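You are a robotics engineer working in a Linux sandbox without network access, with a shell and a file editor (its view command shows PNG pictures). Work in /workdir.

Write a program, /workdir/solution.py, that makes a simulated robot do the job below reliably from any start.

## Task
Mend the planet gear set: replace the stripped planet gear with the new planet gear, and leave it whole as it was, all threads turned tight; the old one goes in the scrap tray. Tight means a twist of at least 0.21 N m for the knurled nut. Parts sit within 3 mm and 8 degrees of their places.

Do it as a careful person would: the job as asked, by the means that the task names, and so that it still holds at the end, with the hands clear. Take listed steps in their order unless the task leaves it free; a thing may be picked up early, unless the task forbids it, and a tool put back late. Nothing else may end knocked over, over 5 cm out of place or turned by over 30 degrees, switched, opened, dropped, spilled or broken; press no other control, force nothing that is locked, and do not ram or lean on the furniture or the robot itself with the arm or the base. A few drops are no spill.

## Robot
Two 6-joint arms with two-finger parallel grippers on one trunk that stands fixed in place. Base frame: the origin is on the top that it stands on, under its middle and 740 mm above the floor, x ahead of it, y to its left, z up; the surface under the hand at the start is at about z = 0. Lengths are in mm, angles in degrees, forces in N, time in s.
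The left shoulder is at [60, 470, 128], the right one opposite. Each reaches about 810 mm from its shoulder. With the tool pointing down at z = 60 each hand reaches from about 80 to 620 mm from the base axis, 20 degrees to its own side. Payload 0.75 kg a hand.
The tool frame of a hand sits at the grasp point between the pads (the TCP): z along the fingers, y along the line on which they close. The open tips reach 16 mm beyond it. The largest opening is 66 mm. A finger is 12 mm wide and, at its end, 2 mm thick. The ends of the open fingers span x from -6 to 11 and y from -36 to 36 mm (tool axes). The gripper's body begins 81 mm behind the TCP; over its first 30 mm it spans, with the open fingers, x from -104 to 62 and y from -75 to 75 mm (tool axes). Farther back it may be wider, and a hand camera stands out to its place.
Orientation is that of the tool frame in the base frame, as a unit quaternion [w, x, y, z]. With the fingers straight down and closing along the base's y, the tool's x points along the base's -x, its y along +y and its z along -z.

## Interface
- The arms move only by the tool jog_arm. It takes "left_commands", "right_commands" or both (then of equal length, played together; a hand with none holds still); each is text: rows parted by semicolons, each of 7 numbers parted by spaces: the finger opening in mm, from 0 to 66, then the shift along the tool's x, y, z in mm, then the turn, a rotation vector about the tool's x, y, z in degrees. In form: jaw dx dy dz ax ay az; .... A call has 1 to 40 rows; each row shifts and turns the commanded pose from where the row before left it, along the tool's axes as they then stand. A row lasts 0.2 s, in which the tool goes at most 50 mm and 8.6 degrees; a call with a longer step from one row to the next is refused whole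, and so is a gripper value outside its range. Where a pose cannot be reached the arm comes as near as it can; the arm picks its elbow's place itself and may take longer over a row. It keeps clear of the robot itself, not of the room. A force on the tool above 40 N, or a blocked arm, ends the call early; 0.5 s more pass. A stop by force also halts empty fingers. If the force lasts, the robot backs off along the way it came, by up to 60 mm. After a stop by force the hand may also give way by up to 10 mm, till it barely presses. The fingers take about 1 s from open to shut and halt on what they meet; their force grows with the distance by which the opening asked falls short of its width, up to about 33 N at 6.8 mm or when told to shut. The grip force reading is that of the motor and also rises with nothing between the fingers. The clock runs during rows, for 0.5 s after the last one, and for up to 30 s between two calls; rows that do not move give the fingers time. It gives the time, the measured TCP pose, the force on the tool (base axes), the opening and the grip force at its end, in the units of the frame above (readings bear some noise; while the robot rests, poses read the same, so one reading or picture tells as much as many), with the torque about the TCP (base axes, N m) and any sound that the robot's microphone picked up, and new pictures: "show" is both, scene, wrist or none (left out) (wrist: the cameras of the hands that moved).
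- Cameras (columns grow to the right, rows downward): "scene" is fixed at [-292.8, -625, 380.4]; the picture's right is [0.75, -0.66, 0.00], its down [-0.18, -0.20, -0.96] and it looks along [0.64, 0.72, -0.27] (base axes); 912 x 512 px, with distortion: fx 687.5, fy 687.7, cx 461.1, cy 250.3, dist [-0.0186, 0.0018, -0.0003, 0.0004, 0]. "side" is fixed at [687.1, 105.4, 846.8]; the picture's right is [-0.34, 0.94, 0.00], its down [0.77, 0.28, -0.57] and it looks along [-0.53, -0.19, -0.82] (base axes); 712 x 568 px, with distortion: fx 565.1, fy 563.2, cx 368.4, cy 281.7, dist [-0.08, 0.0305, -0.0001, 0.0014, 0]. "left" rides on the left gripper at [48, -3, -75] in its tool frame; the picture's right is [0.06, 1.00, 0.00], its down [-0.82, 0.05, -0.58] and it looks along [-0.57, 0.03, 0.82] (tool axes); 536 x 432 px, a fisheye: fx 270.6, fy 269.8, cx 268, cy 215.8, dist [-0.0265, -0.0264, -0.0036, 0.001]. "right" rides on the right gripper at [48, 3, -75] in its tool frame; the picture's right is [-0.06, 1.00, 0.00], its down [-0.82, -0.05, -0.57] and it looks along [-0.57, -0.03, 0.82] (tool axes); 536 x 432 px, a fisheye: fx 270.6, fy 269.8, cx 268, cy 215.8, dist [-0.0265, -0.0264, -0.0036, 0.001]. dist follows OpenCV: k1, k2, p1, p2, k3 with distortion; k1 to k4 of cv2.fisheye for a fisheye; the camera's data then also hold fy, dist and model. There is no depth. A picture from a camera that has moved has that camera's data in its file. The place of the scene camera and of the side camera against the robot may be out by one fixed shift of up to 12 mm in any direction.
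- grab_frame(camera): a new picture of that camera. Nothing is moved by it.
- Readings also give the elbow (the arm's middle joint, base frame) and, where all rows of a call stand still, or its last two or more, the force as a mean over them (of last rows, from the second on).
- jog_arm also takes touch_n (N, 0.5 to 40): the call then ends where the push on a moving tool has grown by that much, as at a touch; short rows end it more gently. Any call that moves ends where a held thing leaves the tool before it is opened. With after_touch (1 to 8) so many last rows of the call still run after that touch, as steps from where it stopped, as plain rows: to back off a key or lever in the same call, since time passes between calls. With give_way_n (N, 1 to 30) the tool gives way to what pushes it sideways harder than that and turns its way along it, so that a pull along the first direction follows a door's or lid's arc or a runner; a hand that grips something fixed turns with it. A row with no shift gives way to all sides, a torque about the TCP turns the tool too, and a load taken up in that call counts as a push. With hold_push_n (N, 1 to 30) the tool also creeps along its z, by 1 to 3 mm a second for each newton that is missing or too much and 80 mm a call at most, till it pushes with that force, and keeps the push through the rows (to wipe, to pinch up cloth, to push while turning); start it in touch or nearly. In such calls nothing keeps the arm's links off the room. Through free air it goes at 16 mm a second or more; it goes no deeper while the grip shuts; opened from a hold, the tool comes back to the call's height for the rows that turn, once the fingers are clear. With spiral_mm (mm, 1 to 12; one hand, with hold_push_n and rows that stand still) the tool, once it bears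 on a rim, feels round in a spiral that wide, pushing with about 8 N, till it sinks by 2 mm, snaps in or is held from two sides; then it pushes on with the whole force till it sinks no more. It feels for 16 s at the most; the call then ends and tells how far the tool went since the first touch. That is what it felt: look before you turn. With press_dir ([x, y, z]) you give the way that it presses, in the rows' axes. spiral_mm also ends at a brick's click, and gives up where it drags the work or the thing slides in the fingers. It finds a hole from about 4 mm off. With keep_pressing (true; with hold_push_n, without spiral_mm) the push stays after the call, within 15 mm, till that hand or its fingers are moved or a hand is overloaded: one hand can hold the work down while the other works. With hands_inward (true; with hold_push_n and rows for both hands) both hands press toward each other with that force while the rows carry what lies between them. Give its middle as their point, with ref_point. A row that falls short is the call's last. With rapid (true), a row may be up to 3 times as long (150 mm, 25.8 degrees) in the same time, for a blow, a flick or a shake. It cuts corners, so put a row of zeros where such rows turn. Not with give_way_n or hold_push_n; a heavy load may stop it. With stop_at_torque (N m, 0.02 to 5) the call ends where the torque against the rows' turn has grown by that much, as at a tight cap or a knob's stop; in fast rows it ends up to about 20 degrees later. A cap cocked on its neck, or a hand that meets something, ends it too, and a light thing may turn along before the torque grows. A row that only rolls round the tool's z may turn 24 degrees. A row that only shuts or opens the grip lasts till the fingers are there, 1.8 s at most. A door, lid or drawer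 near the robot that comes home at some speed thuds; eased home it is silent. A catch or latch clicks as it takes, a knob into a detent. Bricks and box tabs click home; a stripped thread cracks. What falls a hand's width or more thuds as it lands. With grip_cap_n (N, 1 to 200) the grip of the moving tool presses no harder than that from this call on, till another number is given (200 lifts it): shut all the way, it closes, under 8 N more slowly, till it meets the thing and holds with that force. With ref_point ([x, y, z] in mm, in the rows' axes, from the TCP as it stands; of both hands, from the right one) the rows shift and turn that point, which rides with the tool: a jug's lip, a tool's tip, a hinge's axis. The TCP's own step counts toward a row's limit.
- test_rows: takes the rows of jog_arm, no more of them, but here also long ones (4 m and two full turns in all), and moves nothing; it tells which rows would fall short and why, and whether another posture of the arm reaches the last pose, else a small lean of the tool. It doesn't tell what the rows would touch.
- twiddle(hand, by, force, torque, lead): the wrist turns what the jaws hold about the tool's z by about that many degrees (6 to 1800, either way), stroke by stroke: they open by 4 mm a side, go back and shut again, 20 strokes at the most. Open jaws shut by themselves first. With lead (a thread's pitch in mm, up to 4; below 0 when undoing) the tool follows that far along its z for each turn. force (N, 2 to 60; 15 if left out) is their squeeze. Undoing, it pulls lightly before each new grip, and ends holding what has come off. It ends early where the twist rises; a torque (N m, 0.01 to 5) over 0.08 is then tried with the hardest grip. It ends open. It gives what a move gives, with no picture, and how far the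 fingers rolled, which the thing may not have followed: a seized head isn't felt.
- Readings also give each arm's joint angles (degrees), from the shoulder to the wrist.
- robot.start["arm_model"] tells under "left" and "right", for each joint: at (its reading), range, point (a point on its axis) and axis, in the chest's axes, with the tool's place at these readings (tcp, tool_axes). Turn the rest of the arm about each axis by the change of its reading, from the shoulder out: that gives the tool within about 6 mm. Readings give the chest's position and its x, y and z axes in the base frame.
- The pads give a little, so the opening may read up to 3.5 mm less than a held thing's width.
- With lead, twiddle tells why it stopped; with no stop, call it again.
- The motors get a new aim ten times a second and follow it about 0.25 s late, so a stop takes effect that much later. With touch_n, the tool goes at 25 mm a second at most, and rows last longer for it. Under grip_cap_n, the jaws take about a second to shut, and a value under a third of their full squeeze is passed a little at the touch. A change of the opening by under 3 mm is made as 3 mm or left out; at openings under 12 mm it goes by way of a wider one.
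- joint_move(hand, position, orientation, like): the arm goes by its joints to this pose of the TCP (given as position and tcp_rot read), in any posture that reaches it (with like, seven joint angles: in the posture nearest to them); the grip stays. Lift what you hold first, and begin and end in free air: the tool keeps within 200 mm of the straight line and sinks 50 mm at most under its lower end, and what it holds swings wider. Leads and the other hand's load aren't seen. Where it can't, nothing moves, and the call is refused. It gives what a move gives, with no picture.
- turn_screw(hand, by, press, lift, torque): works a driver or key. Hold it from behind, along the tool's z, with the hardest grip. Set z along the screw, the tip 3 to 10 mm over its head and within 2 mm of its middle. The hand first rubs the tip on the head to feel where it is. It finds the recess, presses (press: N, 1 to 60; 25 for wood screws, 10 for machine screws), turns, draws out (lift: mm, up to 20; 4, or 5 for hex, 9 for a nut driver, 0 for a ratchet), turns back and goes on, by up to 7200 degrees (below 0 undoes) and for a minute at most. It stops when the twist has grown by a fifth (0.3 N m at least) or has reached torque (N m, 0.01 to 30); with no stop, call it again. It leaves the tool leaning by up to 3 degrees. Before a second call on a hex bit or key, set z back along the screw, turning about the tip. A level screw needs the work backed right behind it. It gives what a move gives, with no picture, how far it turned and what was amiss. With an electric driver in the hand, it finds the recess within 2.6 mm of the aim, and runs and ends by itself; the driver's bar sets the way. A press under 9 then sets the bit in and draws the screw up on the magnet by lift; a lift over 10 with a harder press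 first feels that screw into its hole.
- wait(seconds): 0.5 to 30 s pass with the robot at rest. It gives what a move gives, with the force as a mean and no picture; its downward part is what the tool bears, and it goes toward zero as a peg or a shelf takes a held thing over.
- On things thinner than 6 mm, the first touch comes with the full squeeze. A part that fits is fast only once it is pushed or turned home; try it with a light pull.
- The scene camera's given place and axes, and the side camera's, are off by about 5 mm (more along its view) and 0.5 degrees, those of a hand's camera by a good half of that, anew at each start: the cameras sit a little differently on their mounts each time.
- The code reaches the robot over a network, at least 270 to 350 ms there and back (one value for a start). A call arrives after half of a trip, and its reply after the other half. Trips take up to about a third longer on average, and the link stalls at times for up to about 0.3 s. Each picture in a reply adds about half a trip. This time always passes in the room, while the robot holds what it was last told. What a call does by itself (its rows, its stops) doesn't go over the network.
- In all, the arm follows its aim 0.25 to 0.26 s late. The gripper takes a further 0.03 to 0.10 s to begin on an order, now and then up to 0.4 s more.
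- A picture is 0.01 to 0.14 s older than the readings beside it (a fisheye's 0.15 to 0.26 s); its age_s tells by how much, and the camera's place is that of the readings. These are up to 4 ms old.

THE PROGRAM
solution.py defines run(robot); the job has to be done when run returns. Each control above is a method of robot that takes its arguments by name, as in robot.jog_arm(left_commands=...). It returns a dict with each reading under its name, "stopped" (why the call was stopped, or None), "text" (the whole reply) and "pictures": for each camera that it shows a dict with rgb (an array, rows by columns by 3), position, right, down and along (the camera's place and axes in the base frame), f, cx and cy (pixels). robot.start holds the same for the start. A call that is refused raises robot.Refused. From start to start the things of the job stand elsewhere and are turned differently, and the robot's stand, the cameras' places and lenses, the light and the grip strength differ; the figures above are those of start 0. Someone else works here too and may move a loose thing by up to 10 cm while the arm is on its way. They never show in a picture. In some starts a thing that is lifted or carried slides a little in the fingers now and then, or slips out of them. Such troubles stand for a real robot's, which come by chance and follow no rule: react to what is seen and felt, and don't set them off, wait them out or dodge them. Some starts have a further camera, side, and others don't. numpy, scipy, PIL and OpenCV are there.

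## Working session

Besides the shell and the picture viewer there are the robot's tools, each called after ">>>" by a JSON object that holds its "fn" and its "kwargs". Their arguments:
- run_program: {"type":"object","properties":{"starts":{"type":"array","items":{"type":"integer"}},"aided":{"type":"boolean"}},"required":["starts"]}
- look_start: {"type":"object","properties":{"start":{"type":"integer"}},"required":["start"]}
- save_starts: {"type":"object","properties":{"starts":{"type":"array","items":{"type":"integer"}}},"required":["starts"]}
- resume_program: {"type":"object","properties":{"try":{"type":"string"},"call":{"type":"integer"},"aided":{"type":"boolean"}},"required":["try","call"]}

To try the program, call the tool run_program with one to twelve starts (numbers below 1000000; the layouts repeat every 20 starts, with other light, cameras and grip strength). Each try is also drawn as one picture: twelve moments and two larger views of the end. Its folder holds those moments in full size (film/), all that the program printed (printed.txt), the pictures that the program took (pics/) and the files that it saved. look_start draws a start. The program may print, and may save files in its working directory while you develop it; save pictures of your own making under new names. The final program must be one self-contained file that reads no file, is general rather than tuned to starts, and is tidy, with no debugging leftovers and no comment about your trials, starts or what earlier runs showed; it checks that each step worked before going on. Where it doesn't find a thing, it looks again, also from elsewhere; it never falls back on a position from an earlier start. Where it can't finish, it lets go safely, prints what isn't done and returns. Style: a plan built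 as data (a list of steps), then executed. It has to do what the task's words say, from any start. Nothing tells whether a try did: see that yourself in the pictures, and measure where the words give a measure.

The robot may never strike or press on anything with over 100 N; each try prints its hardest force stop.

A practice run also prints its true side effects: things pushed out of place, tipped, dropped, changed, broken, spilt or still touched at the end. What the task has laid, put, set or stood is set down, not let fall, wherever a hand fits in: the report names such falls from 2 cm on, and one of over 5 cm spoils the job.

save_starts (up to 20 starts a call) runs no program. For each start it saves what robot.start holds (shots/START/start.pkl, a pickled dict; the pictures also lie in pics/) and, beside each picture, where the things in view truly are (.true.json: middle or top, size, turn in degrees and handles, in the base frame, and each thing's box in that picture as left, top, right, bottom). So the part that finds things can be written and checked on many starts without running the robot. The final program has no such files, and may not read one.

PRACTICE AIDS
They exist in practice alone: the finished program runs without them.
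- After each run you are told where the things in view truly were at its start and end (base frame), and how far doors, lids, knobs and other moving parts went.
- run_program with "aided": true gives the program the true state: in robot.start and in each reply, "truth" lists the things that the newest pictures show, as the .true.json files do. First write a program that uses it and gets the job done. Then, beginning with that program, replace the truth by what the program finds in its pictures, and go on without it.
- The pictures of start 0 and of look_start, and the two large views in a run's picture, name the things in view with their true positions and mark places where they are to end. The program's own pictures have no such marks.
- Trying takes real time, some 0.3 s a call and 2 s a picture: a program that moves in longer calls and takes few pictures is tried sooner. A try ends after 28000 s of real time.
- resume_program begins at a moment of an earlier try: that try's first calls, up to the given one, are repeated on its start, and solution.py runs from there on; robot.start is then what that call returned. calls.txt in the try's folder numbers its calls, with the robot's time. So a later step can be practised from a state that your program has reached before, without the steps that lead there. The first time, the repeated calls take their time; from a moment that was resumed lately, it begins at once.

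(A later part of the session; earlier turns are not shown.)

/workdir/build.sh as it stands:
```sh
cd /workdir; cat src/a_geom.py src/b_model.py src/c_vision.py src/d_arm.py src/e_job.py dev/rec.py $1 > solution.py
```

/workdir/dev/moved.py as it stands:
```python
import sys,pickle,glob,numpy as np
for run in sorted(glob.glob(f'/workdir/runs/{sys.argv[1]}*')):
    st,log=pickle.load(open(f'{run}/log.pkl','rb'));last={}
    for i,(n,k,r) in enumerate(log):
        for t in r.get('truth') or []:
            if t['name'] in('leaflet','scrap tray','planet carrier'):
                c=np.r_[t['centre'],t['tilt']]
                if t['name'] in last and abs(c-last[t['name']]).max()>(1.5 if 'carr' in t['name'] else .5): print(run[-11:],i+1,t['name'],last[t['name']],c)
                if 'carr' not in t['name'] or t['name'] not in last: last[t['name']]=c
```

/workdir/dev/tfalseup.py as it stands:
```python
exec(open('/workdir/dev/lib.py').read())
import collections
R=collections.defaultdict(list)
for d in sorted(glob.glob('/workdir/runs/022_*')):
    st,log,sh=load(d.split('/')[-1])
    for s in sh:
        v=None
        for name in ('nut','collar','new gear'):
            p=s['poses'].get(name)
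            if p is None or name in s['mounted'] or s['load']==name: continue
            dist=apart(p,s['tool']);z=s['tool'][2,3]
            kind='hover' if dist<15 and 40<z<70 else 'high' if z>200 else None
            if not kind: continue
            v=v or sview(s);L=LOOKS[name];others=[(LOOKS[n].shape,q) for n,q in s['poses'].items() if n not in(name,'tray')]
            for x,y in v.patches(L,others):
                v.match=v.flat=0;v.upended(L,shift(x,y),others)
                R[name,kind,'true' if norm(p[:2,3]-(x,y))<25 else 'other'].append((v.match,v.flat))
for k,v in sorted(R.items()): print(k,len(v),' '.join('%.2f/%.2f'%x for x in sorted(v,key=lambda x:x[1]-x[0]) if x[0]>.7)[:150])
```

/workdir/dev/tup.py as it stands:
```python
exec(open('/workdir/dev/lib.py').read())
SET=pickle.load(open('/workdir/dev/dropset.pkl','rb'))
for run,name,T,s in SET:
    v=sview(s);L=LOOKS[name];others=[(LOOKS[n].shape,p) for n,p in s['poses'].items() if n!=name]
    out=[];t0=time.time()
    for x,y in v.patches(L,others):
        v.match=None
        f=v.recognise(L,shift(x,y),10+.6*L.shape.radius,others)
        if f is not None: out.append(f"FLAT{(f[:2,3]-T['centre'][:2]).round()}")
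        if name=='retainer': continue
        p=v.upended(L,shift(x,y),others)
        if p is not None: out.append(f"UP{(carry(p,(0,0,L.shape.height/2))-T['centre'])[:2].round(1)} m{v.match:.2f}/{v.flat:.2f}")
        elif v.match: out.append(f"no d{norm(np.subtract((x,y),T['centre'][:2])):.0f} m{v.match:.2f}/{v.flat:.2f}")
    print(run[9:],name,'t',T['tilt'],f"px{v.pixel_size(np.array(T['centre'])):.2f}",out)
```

```bash
cd /workdir && sed "1a if len(sys.argv)>1: exec(open(sys.argv[1]).read())" -i dev/tup.py && (python dev/tup.py bak/src_025/b_model.py > /tmp/o1 & python dev/tup.py > /tmp/o2; wait); paste -d'\n' /tmp/o1 /tmp/o2 | grep -v retainer | cut -c1-130 | awk 'NR%2{a=$0;next}{sub(/.*px[0-9.]+ /,"");printf "%-100s %s\n",a,$0}' | cut -c1-190 | head -70; python dev/tfalseup.py
```

```text
1 collar t 90 px0.90 []                                                                              []
1 collar t 90 px0.91 []                                                                              []
1 collar t 90 px0.91 []                                                                              []
1 collar t 90 px0.56 []                                                                              []
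1 collar t 90 px0.56 []                                                                              []
1 collar t 90 px0.56 []                                                                              []
7 collar t 90 px0.84 ['FLAT[-150.   23.]', 'no d152 m0.64/0.98']                                     ['FLAT[-150.   23.]', 'no d152 m0.67/0.96']
7 collar t 90 px1.13 ['UP[-1.4 -4.6] m0.91/0.75']                                                    ['FLAT[-2. -5.]', 'UP[-1.5 -4.3] m0.93/0.82']
7 collar t 90 px1.10 ['UP[-2.6 -4.6] m0.90/0.61']                                                    ['UP[-1.9 -4.1] m0.90/0.65']
7 collar t 90 px1.06 ['UP[-1.6 -4.7] m0.90/0.60']                                                    ['FLAT[-0. -2.]', 'UP[-1.7 -4.7] m0.87/0.64']
7 collar t 90 px0.74 ['UP[-1.6 -4.6] m0.90/0.76']                                                    ['UP[-1.9 -4.8] m0.91/0.80']
7 collar t 90 px0.73 ['UP[-1.6 -4.5] m0.93/0.67']                                                    ['FLAT[-2. -5.]', 'UP[-1.3 -4.2] m0.93/0.71']
7 collar t 90 px0.71 ['UP[-2.  -4.8] m0.90/0.69']                                                    ['UP[-2.4 -4.6] m0.90/0.67']
19 collar t 141 px1.30 ['no d188 m0.54/0.95']                                                        ['FLAT[-128. -139.]', 'no d188 m0.53/0.82']
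19 collar t 141 px1.22 ['no d189 m0.49/0.95']                                                        ['FLAT[-127. -138.]', 'no d188 m0.50/0.85']
19 collar t 141 px1.31 ['no d188 m0.51/0.96']                                                        ['FLAT[-128. -139.]', 'no d188 m0.53/0.83']
19 collar t 141 px1.19 ['no d42 m0.64/0.94']                                                         ['FLAT[-33. -26.]', 'no d42 m0.62/0.82']
19 collar t 141 px1.09 ['no d42 m0.55/0.96']                                                         ['FLAT[-32. -25.]', 'no d42 m0.53/0.84']
19 collar t 141 px1.11 ['FLAT[-34. -27.]', 'no d42 m0.51/0.93']                                      ['FLAT[-34. -27.]', 'no d42 m0.50/0.80']
19 collar t 141 px1.19 ['no d42 m0.63/0.94']                                                         ['FLAT[-33. -26.]', 'no d42 m0.62/0.81']
19 collar t 141 px1.11 ['FLAT[-31. -25.]', 'no d42 m0.52/0.94']                                      ['FLAT[-34. -27.]', 'no d42 m0.55/0.85']
19 collar t 141 px1.13 ['FLAT[-34. -27.]', 'no d42 m0.51/0.93']                                      ['FLAT[-34. -27.]', 'no d42 m0.51/0.79']
19 collar t 141 px0.54 ['FLAT[-33. -26.]', 'no d42 m0.76/0.98']                                      ['FLAT[-33. -25.]', 'no d42 m0.74/0.93']
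19 collar t 141 px1.18 ['FLAT[ 1. -6.]', 'no d7 m0.74/0.89']                                         ['FLAT[-1. -5.]']
19 collar t 141 px1.13 ['no d8 m0.77/0.94']                                                          ['FLAT[-3. -6.]', 'no d9 m0.72/0.86']
19 collar t 141 px1.11 ['FLAT[-2. -7.]', 'no d10 m0.85/0.97']                                        ['FLAT[-2. -7.]', 'no d10 m0.82/0.93']
19 collar t 141 px0.75 []                                                                            []
19 collar t 141 px0.76 ['FLAT[-1. -5.]', 'no d9 m0.87/0.95']                                         ['no d189 m0.36/0.39', 'FLAT[-1. -4.]', 'no d9 m0.85/0.91']
19 collar t 141 px0.76 ['FLAT[-3. -6.]', 'no d9 m0.81/0.92']                                         ['no d9 m0.78/0.92', 'no d188 m0.29/0.37']
3 collar t 90 px1.13 ['UP[0.4 8. ] m0.92/0.77']                                                      ['FLAT[1. 7.]', 'no d9 m0.89/0.89']
3 collar t 90 px1.11 ['UP[-0.   7.5] m0.92/0.70']                                                    ['UP[-0.3  7.8] m0.92/0.78']
3 collar t 90 px1.07 ['UP[1.  7.7] m0.88/0.61']                                                      ['UP[0.4 7. ] m0.85/0.67']
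3 collar t 90 px0.74 ['UP[1.  7.3] m0.92/0.69']                                                      ['UP[1.1 7. ] m0.91/0.75']
3 collar t 90 px0.74 ['UP[0.3 7.4] m0.93/0.71']                                                      ['UP[0.1 7.8] m0.93/0.76']
3 collar t 90 px0.73 ['UP[-0.6  7.1] m0.90/0.63']                                                    ['UP[-0.6  7.1] m0.89/0.65']
14 nut t 90 px1.22 []                                                                                []
14 nut t 90 px1.24 []                                                                                []
14 nut t 90 px1.38 []                                                                                ['no d372 m0.39/0.38']
14 nut t 90 px0.71 ['no d4 m0.74/0.67']                                                              ['no d4 m0.74/0.67']
14 nut t 90 px1.22 []                                                                                []
14 nut t 90 px1.24 []                                                                                []
14 nut t 90 px1.36 []                                                                                ['no d370 m0.38/0.38']
14 nut t 90 px1.31 ['no d287 m0.74/0.77']                                                            []
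14 nut t 90 px1.52 []                                                                                []
14 nut t 90 px1.28 ['no d259 m0.64/0.67', 'UP[ 30.5 270.9] m0.94/0.64']                              ['no d261 m0.60/0.60', 'no d283 m0.47/0.32']
14 nut t 90 px1.51 []                                                                                ['FLAT[-3. -8.]', 'UP[-3.6 -7.5] m0.89/0.59']
14 nut t 90 px1.28 ['no d260 m0.63/0.65', 'UP[ 30.4 271.2] m0.91/0.62']                              ['no d261 m0.64/0.69', 'no d283 m0.32/0.36']
14 nut t 90 px1.51 []                                                                                []
14 nut t 90 px1.27 ['no d257 m0.59/0.66']                                                            ['no d259 m0.65/0.67', 'UP[ 73.4 282.2] m0.81/0.50']
14 nut t 90 px1.21 []                                                                                []
14 nut t 90 px1.22 []                                                                                []
14 nut t 90 px1.35 []                                                                                ['no d377 m0.35/0.36', 'UP[-29.6   7.4] m0.88/0.66']
0 nut t 180 px1.06 ['FLAT[1. 2.]', 'no d2 m0.61/0.90']                                               ['FLAT[1. 2.]', 'no d2 m0.61/0.88']
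0 nut t 180 px1.06 ['FLAT[0. 2.]', 'no d2 m0.56/0.89']                                               ['FLAT[0. 2.]', 'no d2 m0.58/0.88']
0 nut t 180 px1.10 ['FLAT[0. 2.]', 'no d2 m0.67/0.92']                                               ['FLAT[0. 2.]', 'no d2 m0.66/0.93']
0 nut t 180 px0.72 ['FLAT[0. 2.]', 'no d2 m0.58/0.96']                                               ['FLAT[0. 2.]', 'no d2 m0.58/0.96']
0 nut t 180 px0.71 ['FLAT[1. 2.]', 'no d2 m0.65/0.96']                                               ['FLAT[1. 2.]', 'no d2 m0.65/0.96']
0 nut t 180 px0.72 ['FLAT[1. 2.]', 'no d2 m0.64/0.97']                                               ['FLAT[1. 2.]', 'no d2 m0.64/0.97']
5 old gear t 180 px1.09 ['no d138 m0.82/0.96']                                                       ['FLAT[  95. -105.]', 'no d140 m0.79/0.99', 'no d202 m0.43/0.31']
5 old gear t 180 px1.08 ['FLAT[  95. -105.]', 'no d139 m0.59/0.92']                                  ['FLAT[  95. -105.]', 'no d140 m0.61/0.96', 'no d200 m0.42/0.31']
5 old gear t 180 px1.16 ['FLAT[  95. -105.]', 'no d140 m0.66/0.97']                                  ['FLAT[  95. -105.]', 'no d140 m0.65/0.98']
5 old gear t 180 px1.09 ['no d138 m0.81/0.97']                                                       ['FLAT[  94. -105.]', 'no d140 m0.78/0.99', 'no d201 m0.41/0.29']
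5 old gear t 180 px1.09 ['FLAT[  95. -105.]', 'no d139 m0.61/0.93']                                  ['FLAT[  95. -105.]', 'no d140 m0.60/0.95', 'no d201 m0.43/0.31']
5 old gear t 180 px1.11 ['FLAT[-5. -6.]']                                                            ['FLAT[-5. -6.]', 'no d200 m0.41/0.30', 'FLAT[-5. -6.]']
5 old gear t 180 px1.15 ['FLAT[-5. -6.]']                                                            ['FLAT[-5. -6.]']
5 old gear t 180 px1.09 ['FLAT[-5. -6.]']                                                            ['FLAT[-5. -6.]', 'no d199 m0.46/0.26']
5 old gear t 180 px0.75 ['FLAT[-5. -6.]', 'no d195 m0.31/0.28']                                      ['FLAT[-5. -6.]', 'no d198 m0.29/0.25']
5 old gear t 180 px0.76 ['FLAT[-5. -6.]']                                                            ['FLAT[-5. -6.]']
5 old gear t 180 px0.75 ['FLAT[-5. -6.]']                                                            ['FLAT[-5. -6.]']
('collar', 'high', 'other') 10 
('collar', 'high', 'true') 8 0.88/0.88 0.81/0.86 0.74/0.85 0.84/0.97
('collar', 'hover', 'other') 22 
('collar', 'hover', 'true') 24 0.76/0.94 0.77/0.94 0.76/0.94 0.77/0.95 0.76/0.94 0.74/0.92 0.76/0.94 0.76/0.95 0.75/0.94 0.74/0.94 0.75/0.95 0.75/0.95 0.76/0.96 0.75/0.96 0.75/0.97 
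('new gear', 'high', 'other') 53 
('new gear', 'high', 'true') 8 0.92/0.98 0.90/0.98 0.86/0.97 0.86/0.98 0.85/0.98 0.76/0.96
('new gear', 'hover', 'other') 22 0.75/1.00
('new gear', 'hover', 'true') 24 0.71/0.97
('nut', 'high', 'other') 34 
('nut', 'high', 'true') 7 0.93/0.93 0.95/0.95 0.95/0.96 0.93/0.94 0.93/0.95 0.92/0.94 0.91/0.96
('nut', 'hover', 'other') 69 
('nut', 'hover', 'true') 30 0.97/0.63 0.97/0.64 0.82/0.96 0.81/0.97 0.80/0.96 0.82/0.98 0.80/0.97 0.80/0.97 0.80/0.98 0.80/0.97 0.79/0.97 0.80/0.98 0.80/0.98 0.79/0.98 0.80/0.99 
```

```bash
cd /workdir && sh build.sh && python -c "import solution" && echo ok
```

```text
ok
```

>>> {"fn": "run_program", "kwargs": {"starts": [139,161,164,166,169,170,171,173,174,176,177,179], "aided": true}}

```text
start 139: the program ran to its end; ended at 706 s after 353 calls; force stops 0; side effects: none; picture: runs/028_start139/film.png
truly, at the start (base frame, mm): planet gear middle [184.0, -80.0, 53.0], turned -90.0 degrees; planet gear middle [133.0, -51.0, 53.0], turned -90.0 degrees; planet gear middle [277.0, -253.0, 7.0], turned 21.0 degrees; gear retainer middle [158.0, -80.0, 67.0], turned -90.0 degrees; brass collar middle [150.0, -80.0, 78.0], turned -90.0 degrees; knurled nut middle [150.0, -80.0, 89.0], turned -90.0 degrees; stripped planet gear middle [133.0, -109.0, 53.0], turned -90.0 degrees; scrap scrap tray top [130.0, 150.0, 4.0], turned -90.0 degrees; planet carrier middle [150.0, -80.0, 55.0], turned -90.0 degrees; leaflet middle [443.0, -140.0, 133.0], turned -85.0 degrees; scrap tray middle [130.0, 150.0, 18.0], turned -90.0 degrees
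truly, at the end (base frame, mm): planet gear middle [184.0, -81.0, 53.0], turned -91.0 degrees; planet gear middle [134.0, -50.0, 53.0], turned -91.0 degrees; planet gear middle [133.0, -109.0, 53.0], turned 81.0 degrees; gear retainer middle [159.0, -80.0, 67.0], turned -91.0 degrees; brass collar middle [150.0, -80.0, 78.0], turned -76.0 degrees; knurled nut middle [150.0, -80.0, 89.0], turned 55.0 degrees; stripped planet gear middle [133.0, 148.0, 11.0], turned -44.0 degrees; scrap scrap tray top [130.0, 150.0, 4.0], turned -90.0 degrees; scrap tray middle [130.0, 150.0, 18.0], turned -90.0 degrees; leaflet middle [443.0, -140.0, 133.0], turned -85.0 degrees; planet carrier middle [150.0, -80.0, 55.0], turned -91.0 degrees
The gear set is mended.

start 161: the program ran to its end; ended at 696 s after 360 calls; force stops 0; side effects: none; picture: runs/028_start161/film.png
truly, at the start (base frame, mm): planet gear middle [334.0, -80.0, 53.0], turned -90.0 degrees; planet gear middle [283.0, -51.0, 53.0], turned -90.0 degrees; planet gear middle [118.0, -125.0, 7.0], turned 105.0 degrees; gear retainer middle [308.0, -80.0, 67.0], turned -90.0 degrees; brass collar middle [300.0, -80.0, 78.0], turned -90.0 degrees; knurled nut middle [300.0, -80.0, 89.0], turned -90.0 degrees; stripped planet gear middle [283.0, -110.0, 53.0], turned -90.0 degrees; scrap scrap tray top [280.0, 150.0, 4.0], turned -90.0 degrees; leaflet middle [479.0, -208.0, 133.0], turned -92.0 degrees; scrap tray middle [280.0, 150.0, 18.0], turned -90.0 degrees; planet carrier middle [300.0, -80.0, 55.0], turned -90.0 degrees
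truly, at the end (base frame, mm): planet gear middle [334.0, -81.0, 53.0], turned -91.0 degrees; planet gear middle [283.0, -51.0, 53.0], turned -91.0 degrees; planet gear middle [282.0, -109.0, 53.0], turned 120.0 degrees; gear retainer middle [309.0, -81.0, 67.0], turned -92.0 degrees; brass collar middle [300.0, -80.0, 78.0], turned -93.0 degrees; knurled nut middle [300.0, -80.0, 89.0], turned 59.0 degrees; stripped planet gear middle [283.0, 148.0, 11.0], turned -29.0 degrees; scrap scrap tray top [280.0, 150.0, 4.0], turned -90.0 degrees; scrap tray middle [280.0, 150.0, 18.0], turned -90.0 degrees; leaflet middle [479.0, -208.0, 133.0], turned -92.0 degrees; planet carrier middle [300.0, -80.0, 55.0], turned -91.0 degrees
The gear set is mended.

start 164: the program ran to its end; ended at 766 s after 376 calls; force stops 0; side effects: none; picture: runs/028_start164/film.png
truly, at the start (base frame, mm): planet gear middle [384.0, -30.0, 53.0], turned -90.0 degrees; planet gear middle [333.0, -1.0, 53.0], turned -90.0 degrees; planet gear middle [356.0, -227.0, 7.0], turned 71.0 degrees; gear retainer middle [358.0, -30.0, 67.0], turned -90.0 degrees; brass collar middle [350.0, -30.0, 78.0], turned -90.0 degrees; knurled nut middle [350.0, -30.0, 89.0], turned -90.0 degrees; stripped planet gear middle [333.0, -60.0, 53.0], turned -90.0 degrees; scrap scrap tray top [330.0, 200.0, 4.0], turned -90.0 degrees; planet carrier middle [350.0, -30.0, 55.0], turned -90.0 degrees; scrap tray middle [330.0, 200.0, 18.0], turned -90.0 degrees; leaflet middle [586.0, -61.0, 133.0], turned -93.0 degrees
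truly, at the end (base frame, mm): planet gear middle [384.0, -31.0, 53.0], turned -91.0 degrees; planet gear middle [334.0, -1.0, 53.0], turned -91.0 degrees; planet gear middle [332.0, -59.0, 53.0], turned 129.0 degrees; gear retainer middle [359.0, -30.0, 67.0], turned -92.0 degrees; brass collar middle [350.0, -30.0, 78.0], turned -93.0 degrees; knurled nut middle [350.0, -30.0, 89.0], turned 73.0 degrees; stripped planet gear middle [332.0, 197.0, 11.0], turned -14.0 degrees; scrap scrap tray top [330.0, 200.0, 4.0], turned -90.0 degrees; scrap tray middle [330.0, 200.0, 18.0], turned -90.0 degrees; planet carrier middle [350.0, -30.0, 55.0], turned -91.0 degrees
The gear set is mended.

start 166: the program ran to its end; ended at 726 s after 356 calls; force stops 0; side effects: none; picture: runs/028_start166/film.png
truly, at the start (base frame, mm): planet gear middle [184.0, 20.0, 53.0], turned -90.0 degrees; planet gear middle [133.0, 49.0, 53.0], turned -90.0 degrees; planet gear middle [258.0, -247.0, 7.0], turned 96.0 degrees; gear retainer middle [159.0, 20.0, 67.0], turned -90.0 degrees; brass collar middle [150.0, 20.0, 78.0], turned -90.0 degrees; knurled nut middle [150.0, 20.0, 89.0], turned -90.0 degrees; stripped planet gear middle [133.0, -9.0, 53.0], turned -90.0 degrees; scrap scrap tray top [130.0, 250.0, 4.0], turned -90.0 degrees; leaflet middle [353.0, 97.0, 133.0], turned -82.0 degrees; planet carrier middle [150.0, 20.0, 55.0], turned -90.0 degrees; scrap tray middle [130.0, 250.0, 18.0], turned -90.0 degrees
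truly, at the end (base frame, mm): planet gear middle [184.0, 19.0, 53.0], turned -91.0 degrees; planet gear middle [134.0, 50.0, 53.0], turned -91.0 degrees; planet gear middle [133.0, -9.0, 53.0], turned 140.0 degrees; gear retainer middle [159.0, 20.0, 67.0], turned -92.0 degrees; brass collar middle [150.0, 20.0, 78.0], turned -93.0 degrees; knurled nut middle [150.0, 20.0, 89.0], turned 71.0 degrees; stripped planet gear middle [134.0, 251.0, 11.0], turned -178.0 degrees; scrap scrap tray top [130.0, 250.0, 4.0], turned -90.0 degrees; scrap tray middle [130.0, 250.0, 18.0], turned -90.0 degrees; leaflet middle [353.0, 97.0, 133.0], turned -82.0 degrees; planet carrier middle [150.0, 20.0, 55.0], turned -91.0 degrees
The gear set is mended.

start 169: the program ran to its end; ended at 766 s after 359 calls; force stops 0; side effects: none; picture: runs/028_start169/film.png
truly, at the start (base frame, mm): planet gear middle [184.0, 20.0, 53.0], turned -90.0 degrees; planet gear middle [133.0, 49.0, 53.0], turned -90.0 degrees; planet gear middle [214.0, -192.0, 7.0], turned -90.0 degrees; gear retainer middle [159.0, 20.0, 67.0], turned -90.0 degrees; brass collar middle [150.0, 20.0, 78.0], turned -90.0 degrees; knurled nut middle [150.0, 20.0, 89.0], turned -90.0 degrees; stripped planet gear middle [133.0, -9.0, 53.0], turned -90.0 degrees; scrap scrap tray top [130.0, 250.0, 4.0], turned -90.0 degrees; leaflet middle [394.0, 15.0, 133.0], turned -83.0 degrees; planet carrier middle [150.0, 20.0, 55.0], turned -90.0 degrees; scrap tray middle [130.0, 250.0, 18.0], turned -90.0 degrees
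truly, at the end (base frame, mm): planet gear middle [184.0, 19.0, 53.0], turned -91.0 degrees; planet gear middle [134.0, 49.0, 53.0], turned -91.0 degrees; planet gear middle [133.0, -9.0, 53.0], turned -91.0 degrees; gear retainer middle [159.0, 20.0, 67.0], turned -91.0 degrees; brass collar middle [150.0, 20.0, 78.0], turned -108.0 degrees; knurled nut middle [150.0, 20.0, 89.0], turned -126.0 degrees; stripped planet gear middle [130.0, 248.0, 11.0], turned 179.0 degrees; scrap scrap tray top [130.0, 250.0, 4.0], turned -90.0 degrees; scrap tray middle [130.0, 250.0, 18.0], turned -90.0 degrees; planet carrier middle [150.0, 20.0, 55.0], turned -91.0 degrees; leaflet middle [394.0, 15.0, 133.0], turned -83.0 degrees
The gear set is mended.

start 170: the program ran to its end; ended at 732 s after 350 calls; force stops 0; side effects: none; picture: runs/028_start170/film.png
truly, at the start (base frame, mm): planet gear middle [184.0, 20.0, 53.0], turned -90.0 degrees; planet gear middle [133.0, 49.0, 53.0], turned -90.0 degrees; planet gear middle [86.0, -145.0, 7.0], turned 90.0 degrees; gear retainer middle [159.0, 20.0, 67.0], turned -90.0 degrees; brass collar middle [150.0, 20.0, 78.0], turned -90.0 degrees; knurled nut middle [150.0, 20.0, 89.0], turned -90.0 degrees; stripped planet gear middle [133.0, -9.0, 53.0], turned -90.0 degrees; scrap scrap tray top [130.0, 250.0, 4.0], turned -90.0 degrees; leaflet middle [381.0, 108.0, 133.0], turned -97.0 degrees; planet carrier middle [150.0, 20.0, 55.0], turned -90.0 degrees; scrap tray middle [130.0, 250.0, 18.0], turned -90.0 degrees
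truly, at the end (base frame, mm): planet gear middle [184.0, 19.0, 53.0], turned -91.0 degrees; planet gear middle [134.0, 49.0, 53.0], turned -91.0 degrees; planet gear middle [133.0, -9.0, 53.0], turned 105.0 degrees; gear retainer middle [158.0, 20.0, 67.0], turned -92.0 degrees; brass collar middle [150.0, 20.0, 78.0], turned -108.0 degrees; knurled nut middle [150.0, 20.0, 89.0], turned 101.0 degrees; stripped planet gear middle [131.0, 247.0, 11.0], turned 179.0 degrees; scrap scrap tray top [130.0, 250.0, 4.0], turned -90.0 degrees; scrap tray middle [130.0, 250.0, 18.0], turned -90.0 degrees; leaflet middle [381.0, 108.0, 133.0], turned -97.0 degrees; planet carrier middle [150.0, 20.0, 55.0], turned -91.0 degrees
The gear set is mended.

start 171: the program ran to its end; ended at 737 s after 349 calls; force stops 0; side effects: none; picture: runs/028_start171/film.png
truly, at the start (base frame, mm): planet gear middle [184.0, 20.0, 53.0], turned -90.0 degrees; planet gear middle [133.0, 49.0, 53.0], turned -90.0 degrees; planet gear middle [248.0, -127.0, 7.0], turned -76.0 degrees; gear retainer middle [159.0, 20.0, 67.0], turned -90.0 degrees; brass collar middle [150.0, 20.0, 78.0], turned -90.0 degrees; knurled nut middle [150.0, 20.0, 89.0], turned -90.0 degrees; stripped planet gear middle [133.0, -9.0, 53.0], turned -90.0 degrees; scrap scrap tray top [130.0, 250.0, 4.0], turned -90.0 degrees; leaflet middle [398.0, -101.0, 133.0], turned -92.0 degrees; planet carrier middle [150.0, 20.0, 55.0], turned -90.0 degrees; scrap tray middle [130.0, 250.0, 18.0], turned -90.0 degrees
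truly, at the end (base frame, mm): planet gear middle [184.0, 19.0, 53.0], turned -91.0 degrees; planet gear middle [133.0, 50.0, 53.0], turned -91.0 degrees; planet gear middle [133.0, -9.0, 53.0], turned -107.0 degrees; gear retainer middle [159.0, 20.0, 67.0], turned -92.0 degrees; brass collar middle [150.0, 20.0, 78.0], turned -107.0 degrees; knurled nut middle [150.0, 20.0, 89.0], turned 102.0 degrees; stripped planet gear middle [132.0, 250.0, 11.0], turned 166.0 degrees; scrap scrap tray top [130.0, 250.0, 4.0], turned -90.0 degrees; scrap tray middle [130.0, 250.0, 18.0], turned -90.0 degrees; leaflet middle [398.0, -101.0, 133.0], turned -92.0 degrees; planet carrier middle [150.0, 20.0, 55.0], turned -91.0 degrees
The gear set is mended.

start 173: the program ran to its end; ended at 758 s after 379 calls; force stops 0; side effects: none; picture: runs/028_start173/film.png
truly, at the start (base frame, mm): planet gear middle [234.0, -30.0, 53.0], turned -90.0 degrees; planet gear middle [183.0, -1.0, 53.0], turned -90.0 degrees; planet gear middle [266.0, -191.0, 7.0], turned -92.0 degrees; gear retainer middle [208.0, -30.0, 67.0], turned -90.0 degrees; brass collar middle [200.0, -30.0, 78.0], turned -90.0 degrees; knurled nut middle [200.0, -30.0, 89.0], turned -90.0 degrees; stripped planet gear middle [183.0, -59.0, 53.0], turned -90.0 degrees; scrap scrap tray top [180.0, 200.0, 4.0], turned -90.0 degrees; leaflet middle [467.0, -111.0, 133.0], turned -86.0 degrees; planet carrier middle [200.0, -30.0, 55.0], turned -90.0 degrees; scrap tray middle [180.0, 200.0, 18.0], turned -90.0 degrees
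truly, at the end (base frame, mm): planet gear middle [234.0, -31.0, 53.0], turned -91.0 degrees; planet gear middle [184.0, 0.0, 53.0], turned -91.0 degrees; planet gear middle [183.0, -59.0, 53.0], turned -49.0 degrees; gear retainer middle [209.0, -30.0, 67.0], turned -92.0 degrees; brass collar middle [200.0, -30.0, 78.0], turned -115.0 degrees; knurled nut middle [200.0, -30.0, 89.0], turned 98.0 degrees; stripped planet gear middle [181.0, 198.0, 11.0], turned -149.0 degrees; scrap scrap tray top [180.0, 200.0, 4.0], turned -90.0 degrees; scrap tray middle [180.0, 200.0, 18.0], turned -90.0 degrees; leaflet middle [467.0, -111.0, 133.0], turned -86.0 degrees; planet carrier middle [200.0, -30.0, 55.0], turned -91.0 degrees
Trouble when trying to take the collar off: the collar sticks
The gear set is mended.

start 174: the program ran to its end; ended at 720 s after 346 calls; force stops 0; side effects: none; picture: runs/028_start174/film.png
truly, at the start (base frame, mm): planet gear middle [334.0, 20.0, 53.0], turned -90.0 degrees; planet gear middle [283.0, 49.0, 53.0], turned -90.0 degrees; planet gear middle [241.0, -248.0, 7.0], turned -58.0 degrees; gear retainer middle [309.0, 20.0, 67.0], turned -90.0 degrees; brass collar middle [300.0, 20.0, 78.0], turned -90.0 degrees; knurled nut middle [300.0, 20.0, 89.0], turned -90.0 degrees; stripped planet gear middle [283.0, -10.0, 53.0], turned -90.0 degrees; scrap scrap tray top [280.0, 250.0, 4.0], turned -90.0 degrees; planet carrier middle [300.0, 20.0, 55.0], turned -90.0 degrees; scrap tray middle [280.0, 250.0, 18.0], turned -90.0 degrees; leaflet middle [548.0, 7.0, 133.0], turned -89.0 degrees
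truly, at the end (base frame, mm): planet gear middle [334.0, 19.0, 53.0], turned -91.0 degrees; planet gear middle [283.0, 50.0, 53.0], turned -91.0 degrees; planet gear middle [282.0, -9.0, 53.0], turned -14.0 degrees; gear retainer middle [308.0, 20.0, 67.0], turned -92.0 degrees; brass collar middle [300.0, 20.0, 78.0], turned -77.0 degrees; knurled nut middle [300.0, 20.0, 89.0], turned 118.0 degrees; stripped planet gear middle [282.0, 247.0, 11.0], turned 164.0 degrees; scrap scrap tray top [280.0, 250.0, 4.0], turned -90.0 degrees; scrap tray middle [280.0, 250.0, 18.0], turned -90.0 degrees; planet carrier middle [300.0, 20.0, 55.0], turned -91.0 degrees
The gear set is mended.

start 176: the program ran to its end; ended at 708 s after 353 calls; force stops 0; side effects: none; picture: runs/028_start176/film.png
truly, at the start (base frame, mm): planet gear middle [234.0, 20.0, 53.0], turned -90.0 degrees; planet gear middle [183.0, 49.0, 53.0], turned -90.0 degrees; planet gear middle [227.0, 129.0, 7.0], turned 64.0 degrees; gear retainer middle [208.0, 20.0, 67.0], turned -90.0 degrees; brass collar middle [200.0, 20.0, 78.0], turned -90.0 degrees; knurled nut middle [200.0, 20.0, 89.0], turned -90.0 degrees; stripped planet gear middle [183.0, -9.0, 53.0], turned -90.0 degrees; scrap scrap tray top [180.0, 250.0, 4.0], turned -90.0 degrees; scrap tray middle [180.0, 250.0, 18.0], turned -90.0 degrees; planet carrier middle [200.0, 20.0, 55.0], turned -90.0 degrees; leaflet middle [451.0, -34.0, 133.0], turned -90.0 degrees
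truly, at the end (base frame, mm): planet gear middle [234.0, 19.0, 53.0], turned -91.0 degrees; planet gear middle [183.0, 49.0, 53.0], turned -91.0 degrees; planet gear middle [183.0, -9.0, 53.0], turned -162.0 degrees; gear retainer middle [208.0, 20.0, 67.0], turned -91.0 degrees; brass collar middle [200.0, 20.0, 78.0], turned -89.0 degrees; knurled nut middle [200.0, 20.0, 89.0], turned 58.0 degrees; stripped planet gear middle [182.0, 248.0, 11.0], turned -150.0 degrees; scrap scrap tray top [180.0, 250.0, 4.0], turned -90.0 degrees; scrap tray middle [180.0, 250.0, 18.0], turned -90.0 degrees; planet carrier middle [200.0, 20.0, 55.0], turned -91.0 degrees; leaflet middle [451.0, -34.0, 133.0], turned -90.0 degrees
The gear set is mended.

start 177: the program ran to its end; ended at 690 s after 351 calls; force stops 0; side effects: none; picture: runs/028_start177/film.png
truly, at the start (base frame, mm): planet gear middle [334.0, 20.0, 53.0], turned -90.0 degrees; planet gear middle [283.0, 49.0, 53.0], turned -90.0 degrees; planet gear middle [122.0, -219.0, 7.0], turned 176.0 degrees; gear retainer middle [309.0, 20.0, 67.0], turned -90.0 degrees; brass collar middle [300.0, 20.0, 78.0], turned -90.0 degrees; knurled nut middle [300.0, 20.0, 89.0], turned -90.0 degrees; stripped planet gear middle [283.0, -10.0, 53.0], turned -90.0 degrees; scrap scrap tray top [280.0, 250.0, 4.0], turned -90.0 degrees; planet carrier middle [300.0, 20.0, 55.0], turned -90.0 degrees; scrap tray middle [280.0, 250.0, 18.0], turned -90.0 degrees; leaflet middle [540.0, 34.0, 133.0], turned -109.0 degrees
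truly, at the end (base frame, mm): planet gear middle [334.0, 20.0, 53.0], turned -91.0 degrees; planet gear middle [284.0, 50.0, 53.0], turned -91.0 degrees; planet gear middle [282.0, -9.0, 53.0], turned 176.0 degrees; gear retainer middle [309.0, 20.0, 67.0], turned -92.0 degrees; brass collar middle [300.0, 20.0, 78.0], turned -125.0 degrees; knurled nut middle [300.0, 20.0, 89.0], turned 160.0 degrees; stripped planet gear middle [283.0, 249.0, 11.0], turned -149.0 degrees; scrap scrap tray top [280.0, 250.0, 4.0], turned -90.0 degrees; scrap tray middle [280.0, 250.0, 18.0], turned -90.0 degrees; planet carrier middle [300.0, 20.0, 55.0], turned -91.0 degrees; leaflet middle [540.0, 34.0, 133.0], turned -109.0 degrees
The gear set is mended.

start 179: the program ran to its end; ended at 693 s after 360 calls; force stops 0; side effects: none; picture: runs/028_start179/film.png
truly, at the start (base frame, mm): planet gear middle [184.0, -80.0, 53.0], turned -90.0 degrees; planet gear middle [133.0, -51.0, 53.0], turned -90.0 degrees; planet gear middle [277.0, -253.0, 7.0], turned 21.0 degrees; gear retainer middle [158.0, -80.0, 67.0], turned -90.0 degrees; brass collar middle [150.0, -80.0, 78.0], turned -90.0 degrees; knurled nut middle [150.0, -80.0, 89.0], turned -90.0 degrees; stripped planet gear middle [133.0, -109.0, 53.0], turned -90.0 degrees; scrap scrap tray top [130.0, 150.0, 4.0], turned -90.0 degrees; leaflet middle [443.0, -140.0, 133.0], turned -85.0 degrees; planet carrier middle [150.0, -80.0, 55.0], turned -90.0 degrees
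truly, at the end (base frame, mm): planet gear middle [184.0, -81.0, 53.0], turned -91.0 degrees; planet gear middle [134.0, -51.0, 53.0], turned -91.0 degrees; planet gear middle [133.0, -109.0, 53.0], turned 80.0 degrees; gear retainer middle [159.0, -80.0, 67.0], turned -92.0 degrees; brass collar middle [150.0, -80.0, 78.0], turned -63.0 degrees; knurled nut middle [150.0, -80.0, 89.0], turned 56.0 degrees; stripped planet gear middle [131.0, 144.0, 11.0], turned -89.0 degrees; scrap scrap tray top [130.0, 150.0, 4.0], turned -90.0 degrees; leaflet middle [443.0, -140.0, 133.0], turned -85.0 degrees; scrap tray middle [130.0, 150.0, 18.0], turned -90.0 degrees; planet carrier middle [150.0, -80.0, 55.0], turned -91.0 degrees
The gear set is mended.
```

```bash
cd /workdir && grep -B28 -A22 "TROUBLE pick_up" runs/028_start173/trace.txt | cut -c1-170; python dev/moved.py 028; grep -A22 "> tighten" runs/028_start169/trace.txt | cut -c1-150
```

```text
95 > take_off collar t=211
95  > pick_up collar t=211
97   move r[ -2.3 -116.4 97.9] y90 t0.2 o42.9 g0 F[ 1. 0. -6.] q0.02 miss [-0. -0.8 -0.1] 
98   move r[ -0.6 1.8 124. ] y75 t0.1 o65.7 g0 F[ -3. -11. -3.] q0.05 miss [-1.2 -0.2 0.5] 
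99   look [-0.2 0.1 -0.2 -0.2 0.1 0. ] 0.89 671
99   onpin collar True [ 0.1 -0.1 0.1 0. 0.1 -0. ] 0.97 33 l0.77 T[ 0. -1. 79.] y-90 t0 f74
100   move r[ 0.8 2.2 111. ] y75 t0.2 o33.8 g0 F[-1. 2. 4.] q-0.01 miss [0.3 0.2 1.4] 
101   move r[ 0.5 2.3 91.6] y75 t0.0 o33.8 g0 F[0. 1. 3.] q-0.00 miss [-0. 0.4 0.1] 
102   look [-0. -0.1 -0.1 0. 0. 0. ] 0.83 471
103   jaw 0 r[ 0.2 2.2 91. ] y75 t0.1 o19.8 g33 F[1. 3. 6.] q0.02 T[ 0. -1. 79.] y-90 t0 f74
104   push r[ 0.3 1.5 101.5] y75 t0.0 o11.0 g5 F[ 0. -1. -5.] q-0.00 miss [ 0.1 -0.6 1. ] T[ 1. 0. 79.] y-112 t0 f74
105   look [-0.1 -0.2 0. 0.1 0. 0.1] 0.85 480
106   push r[ -0.2 -0.1 106.4] y75 t0.5 o11.0 g33 F[ -1. -7. -16.] q0.01 miss [-0.4 -2.2 -3.5] T[ 0. -1. 83.] y-112 t1 f78
107   push r[ -0.4 0.1 108.6] y75 t0.8 o11.0 g33 F[ -1. -6. -15.] q0.01 miss [-0.6 -2. -4.9] T[ 0. -1. 85.] y-112 t1 f80
108   look [0. 0. 0. 0. 0. 0.] 0.74 409
109   push r[ -0.3 2. 100.9] y75 t0.4 o11.0 g32 F[-1. -2. 20.] q0.04 miss [-0.4 -0.2 9.9] T[ 0. 0. 79.] y-112 t0 f74
110   push r[ -0.2 2.1 100.9] y75 t0.1 o11.0 g33 F[ -3. -10. -1.] q0.09 miss [-0.3 -0.1 0.4] T[ 0. 0. 79.] y-112 t0 f74
111   look [ 0.4 -0.4 -0. 0.1 0.1 0.1] 0.84 476
112   push r[ -0.3 -0.5 104.4] y75 t0.9 o11.0 g34 F[ -0. -6. -15.] q-0.03 miss [-0.4 -2.6 -5.6] T[ 0. -2. 82.] y-112 t2 f77
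113   push r[ -0.2 -0.4 109.3] y75 t1.3 o11.0 g33 F[ -1. -6. -15.] q0.05 miss [-0.4 -2.6 -6.2] T[ 0. -2. 87.] y-112 t2 f81
114   look [0. 0. 0. 0. 0. 0.] 0.74 398
115   push r[ 0.2 2.2 100.2] y75 t0.5 o11.0 g33 F[ 1. 1. 22.] q-0.02 miss [0. 0.1 9.2] T[ 0. 0. 79.] y-112 t0 f74
116   push r[ 0.3 2.2 100.2] y75 t0.4 o11.0 g33 F[ -2. -12. -2.] q0.02 miss [ 0.1 0.1 -0.3] T[ 0. 0. 79.] y-112 t0 f74
117   look [ 0.1 -0.2 -0. 0.1 0.1 0. ] 0.83 466
118   push r[ -0.2 -0. 103.4] y75 t0.6 o11.0 g34 F[ -1. -4. -15.] q0.01 miss [-0.4 -2.2 -6.6] T[ 0. -2. 82.] y-112 t2 f76
119   push r[ -0.5 -0.8 108.1] y75 t1.1 o11.0 g33 F[ -1. -4. -15.] q0.02 miss [-0.6 -3. -7.9] T[-1. -3. 86.] y-112 t2 f81
120   look [0. 0. 0. 0. 0. 0.] 0.75 402
121   push r[ 0.2 1.6 100.2] y75 t0.1 o11.0 g33 F[ 0. -0. 21.] q0.00 miss [ 0.1 -0.5 9.2] T[ 0. 0. 79.] y-112 t0 f74
121   TROUBLE pick_up the collar sticks r[ 0.2 1.6 100.2] y75 t0.1 o11.0 g33 F[ 0. -0. 21.] q0.00 T[ 0. 0. 79.] y-112 t0 f74
121  TROUBLE take_off the collar sticks r[ 0.2 1.6 100.2] y75 t0.1 o11.0 g33 F[ 0. -0. 21.] q0.00 T[ 0. 0. 79.] y-112 t0 f74
121 > unload t=254
121 > release t=254
123  jaw 34 r[ 0.2 1.6 100.2] y75 t0.2 o33.8 g0 F[1. 3. 0.] q-0.02 T[ 0. 0. 79.] y-112 t0 f74
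124  move r[ 0.1 0.1 130.5] y75 t0.1 o33.8 g0 F[-0. 1. -5.] q-0.01 miss [-0.2 -1.5 -1.7] 
124 > take_off collar t=259
125  move r[ 0.1 -1.6 221. ] y73 t0.2 o66.1 g0 F[ -4. -12. -6.] q-0.01 miss [ 0.5 -1.2 1. ] 
126  look [-0. 0.5 0.3 0.1 0.1 0.1] 0.89 727
126  onpin collar True [ 0.2 -0.1 3.9 0.4 0.3 0. ] 1.00 42 l0.76 T[ 0. 0. 79.] y-112 t0 f74
126  > pick_up collar t=262
128   move r[ -0.3 3.4 130.1] y75 t0.0 o66.1 g0 F[0. 2. 4.] q-0.04 miss [-0.8 1.4 2.6] 
129   look [ 0.3 0.3 0. -0.2 0. -0. ] 0.89 669
129   onpin collar True [0.3 0. 0.9 0.2 0.6 0. ] 0.91 32 l0.73 T[ 0. 0. 79.] y-112 t0 f74
130   move r[ 0.8 2. 110.8] y75 t0.3 o33.8 g0 F[-1. 2. 4.] q-0.01 miss [0.3 0.1 0.5] 
131   move r[ 0.8 1.9 92.9] y75 t0.3 o33.8 g0 F[1. 2. 4.] q0.06 miss [ 0.3 -0. 0.6] 
132   look [-0. -0.1 -0.1 0. 0.1 -0. ] 0.82 467
133   jaw 0 r[ 0.8 1.7 91.6] y75 t0.2 o19.8 g33 F[-0. -4. 2.] q0.02 T[ 0. 0. 79.] y-112 t0 f74
134   push r[ 0.6 2.5 101.5] y75 t0.2 o19.8 g33 F[ 1. 3. -3.] q-0.01 miss [-0.2 0.8 0.7] T[ 0. 1. 88.] y-112 t0 f83
135   look [ 0. -0.1 0. 0. -0. 0. ] 0.86 476
136   push r[ 1. 2.1 109.8] y75 t0.2 o19.8 g33 F[ 0. 0. -5.] q-0.03 miss [ 0.2 0.4 -0.2] T[ 0. 1. 97.] y-112 t0 f92
137   look [-0.1 0.1 0.1 0.1 0. -0. ] 0.86 479
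138   push r[ 0.9 2.6 120.4] y75 t0.3 o19.8 g33 F[-0. 0. -5.] q0.03 miss [0.1 1. 1.2] T[ 0. 1. 107.] y-112 t0 f102
28_start173 106 planet carrier [200. -30.  55.   0.] [200. -31.  60.   1.]
28_start173 107 planet carrier [200. -30.  55.   0.] [200. -31.  62.   1.]
28_start173 108 planet carrier [200. -30.  55.   0.] [200. -31.  62.   1.]
28_start173 112 planet carrier [200. -30.  55.   0.] [200. -31.  59.   2.]
28_start173 113 planet carrier [200. -30.  55.   0.] [200. -31.  64.   2.]
28_start173 114 planet carrier [200. -30.  55.   0.] [200. -31.  64.   2.]
28_start173 118 planet carrier [200. -30.  55.   0.] [199. -31.  59.   2.]
28_start173 119 planet carrier [200. -30.  55.   0.] [199. -32.  63.   2.]
28_start173 120 planet carrier [200. -30.  55.   0.] [199. -32.  63.   2.]
341 > tighten t=732
343  jaw 43 r[ 0.3 0.9 98.8] y88 t0.2 o42.8 g0 F[2. 6. 1.] q-0.04 T[ 0. 0. 89.] y-121 t0 f83
344  roll 13 True r[ 0.4 1.6 98.6] y101 t0.4 o42.8 g0 F[ 2. 10. 3.] q-0.03 T[ 0. 0. 89.] y-121 t0 f83
345  look [-0.6 -0.9 0. 0.1 -0. -0.6] 0.86 475
345  onpin nut True [-0.3 -0.2 1. -0.1 0.1 -0. ] 0.77 72 l0.97 T[ 0. 0. 89.] y-121 t0 f83
346  jaw 0 r[-0.5 0.8 98.6] y100 t0.4 o28.6 g33 F[1. 5. 1.] q0.03 T[ 0. 0. 89.] y-121 t0 f83
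348  roll -2 True r[-0.5 0.8 98.6] y99 t0.5 o28.6 g33 F[ 1. -1. -1.] q0.14 T[ 0. 0. 89.] y-122 t0 f83
349  roll -2 True r[-0.5 0.7 98.6] y97 t0.5 o28.6 g32 F[-1. -6. -0.] q0.23 T[ 0. 0. 89.] y-123 t0 f83
350  roll -2 True r[-0.4 0.7 98.7] y95 t0.5 o28.6 g33 F[-1. -5. 0.] q0.27 T[ 0. 0. 89.] y-123 t0 f83
351  roll -2 True r[-0.4 0.7 98.6] y93 t0.5 o28.6 g33 F[ 1. -2. 0.] q0.26 T[ 0. 0. 89.] y-124 t0 f83
352  roll -2 True r[-0.4 0.7 98.7] y92 t0.4 o28.8 g33 F[ 0. -1. -0.] q0.35 T[ 0. 0. 89.] y-124 t0 f83
353  roll -2 True r[-0.3 0.7 98.7] y90 t0.4 o28.8 g33 F[-1. -6. 0.] q0.37 T[ 0. 0. 89.] y-125 t0 f83
354  roll -2 True r[-0.3 0.7 98.7] y88 t0.5 o28.8 g33 F[ 1. -3. -0.] q0.38 T[ 0. 0. 89.] y-125 t0 f83
355  roll -2 True r[-0.2 0.7 98.7] y86 t0.6 o28.4 g33 F[ 2. -2. 0.] q0.41 T[ 0. 0. 89.] y-126 t0 f83
357  jaw 42 r[-0.2 0.7 98.7] y86 t0.6 o42.4 g0 F[0. 4. 0.] q0.01 T[ 0. 0. 89.] y-126 t0 f83
358  move r[ -0.5 0.5 129.7] y86 t0.6 o42.4 g0 F[-0. -2. -5.] q0.03 miss [-0.3 -0.1 -1.1] 
358 > withdraw t=760
359  move r[ 88.2 -330.8 250.2] y-0 t0.2 o65.6 g0 F[3. 4. 0.] q-0.03 miss [ 0.3 -1.3 0.2] 
```

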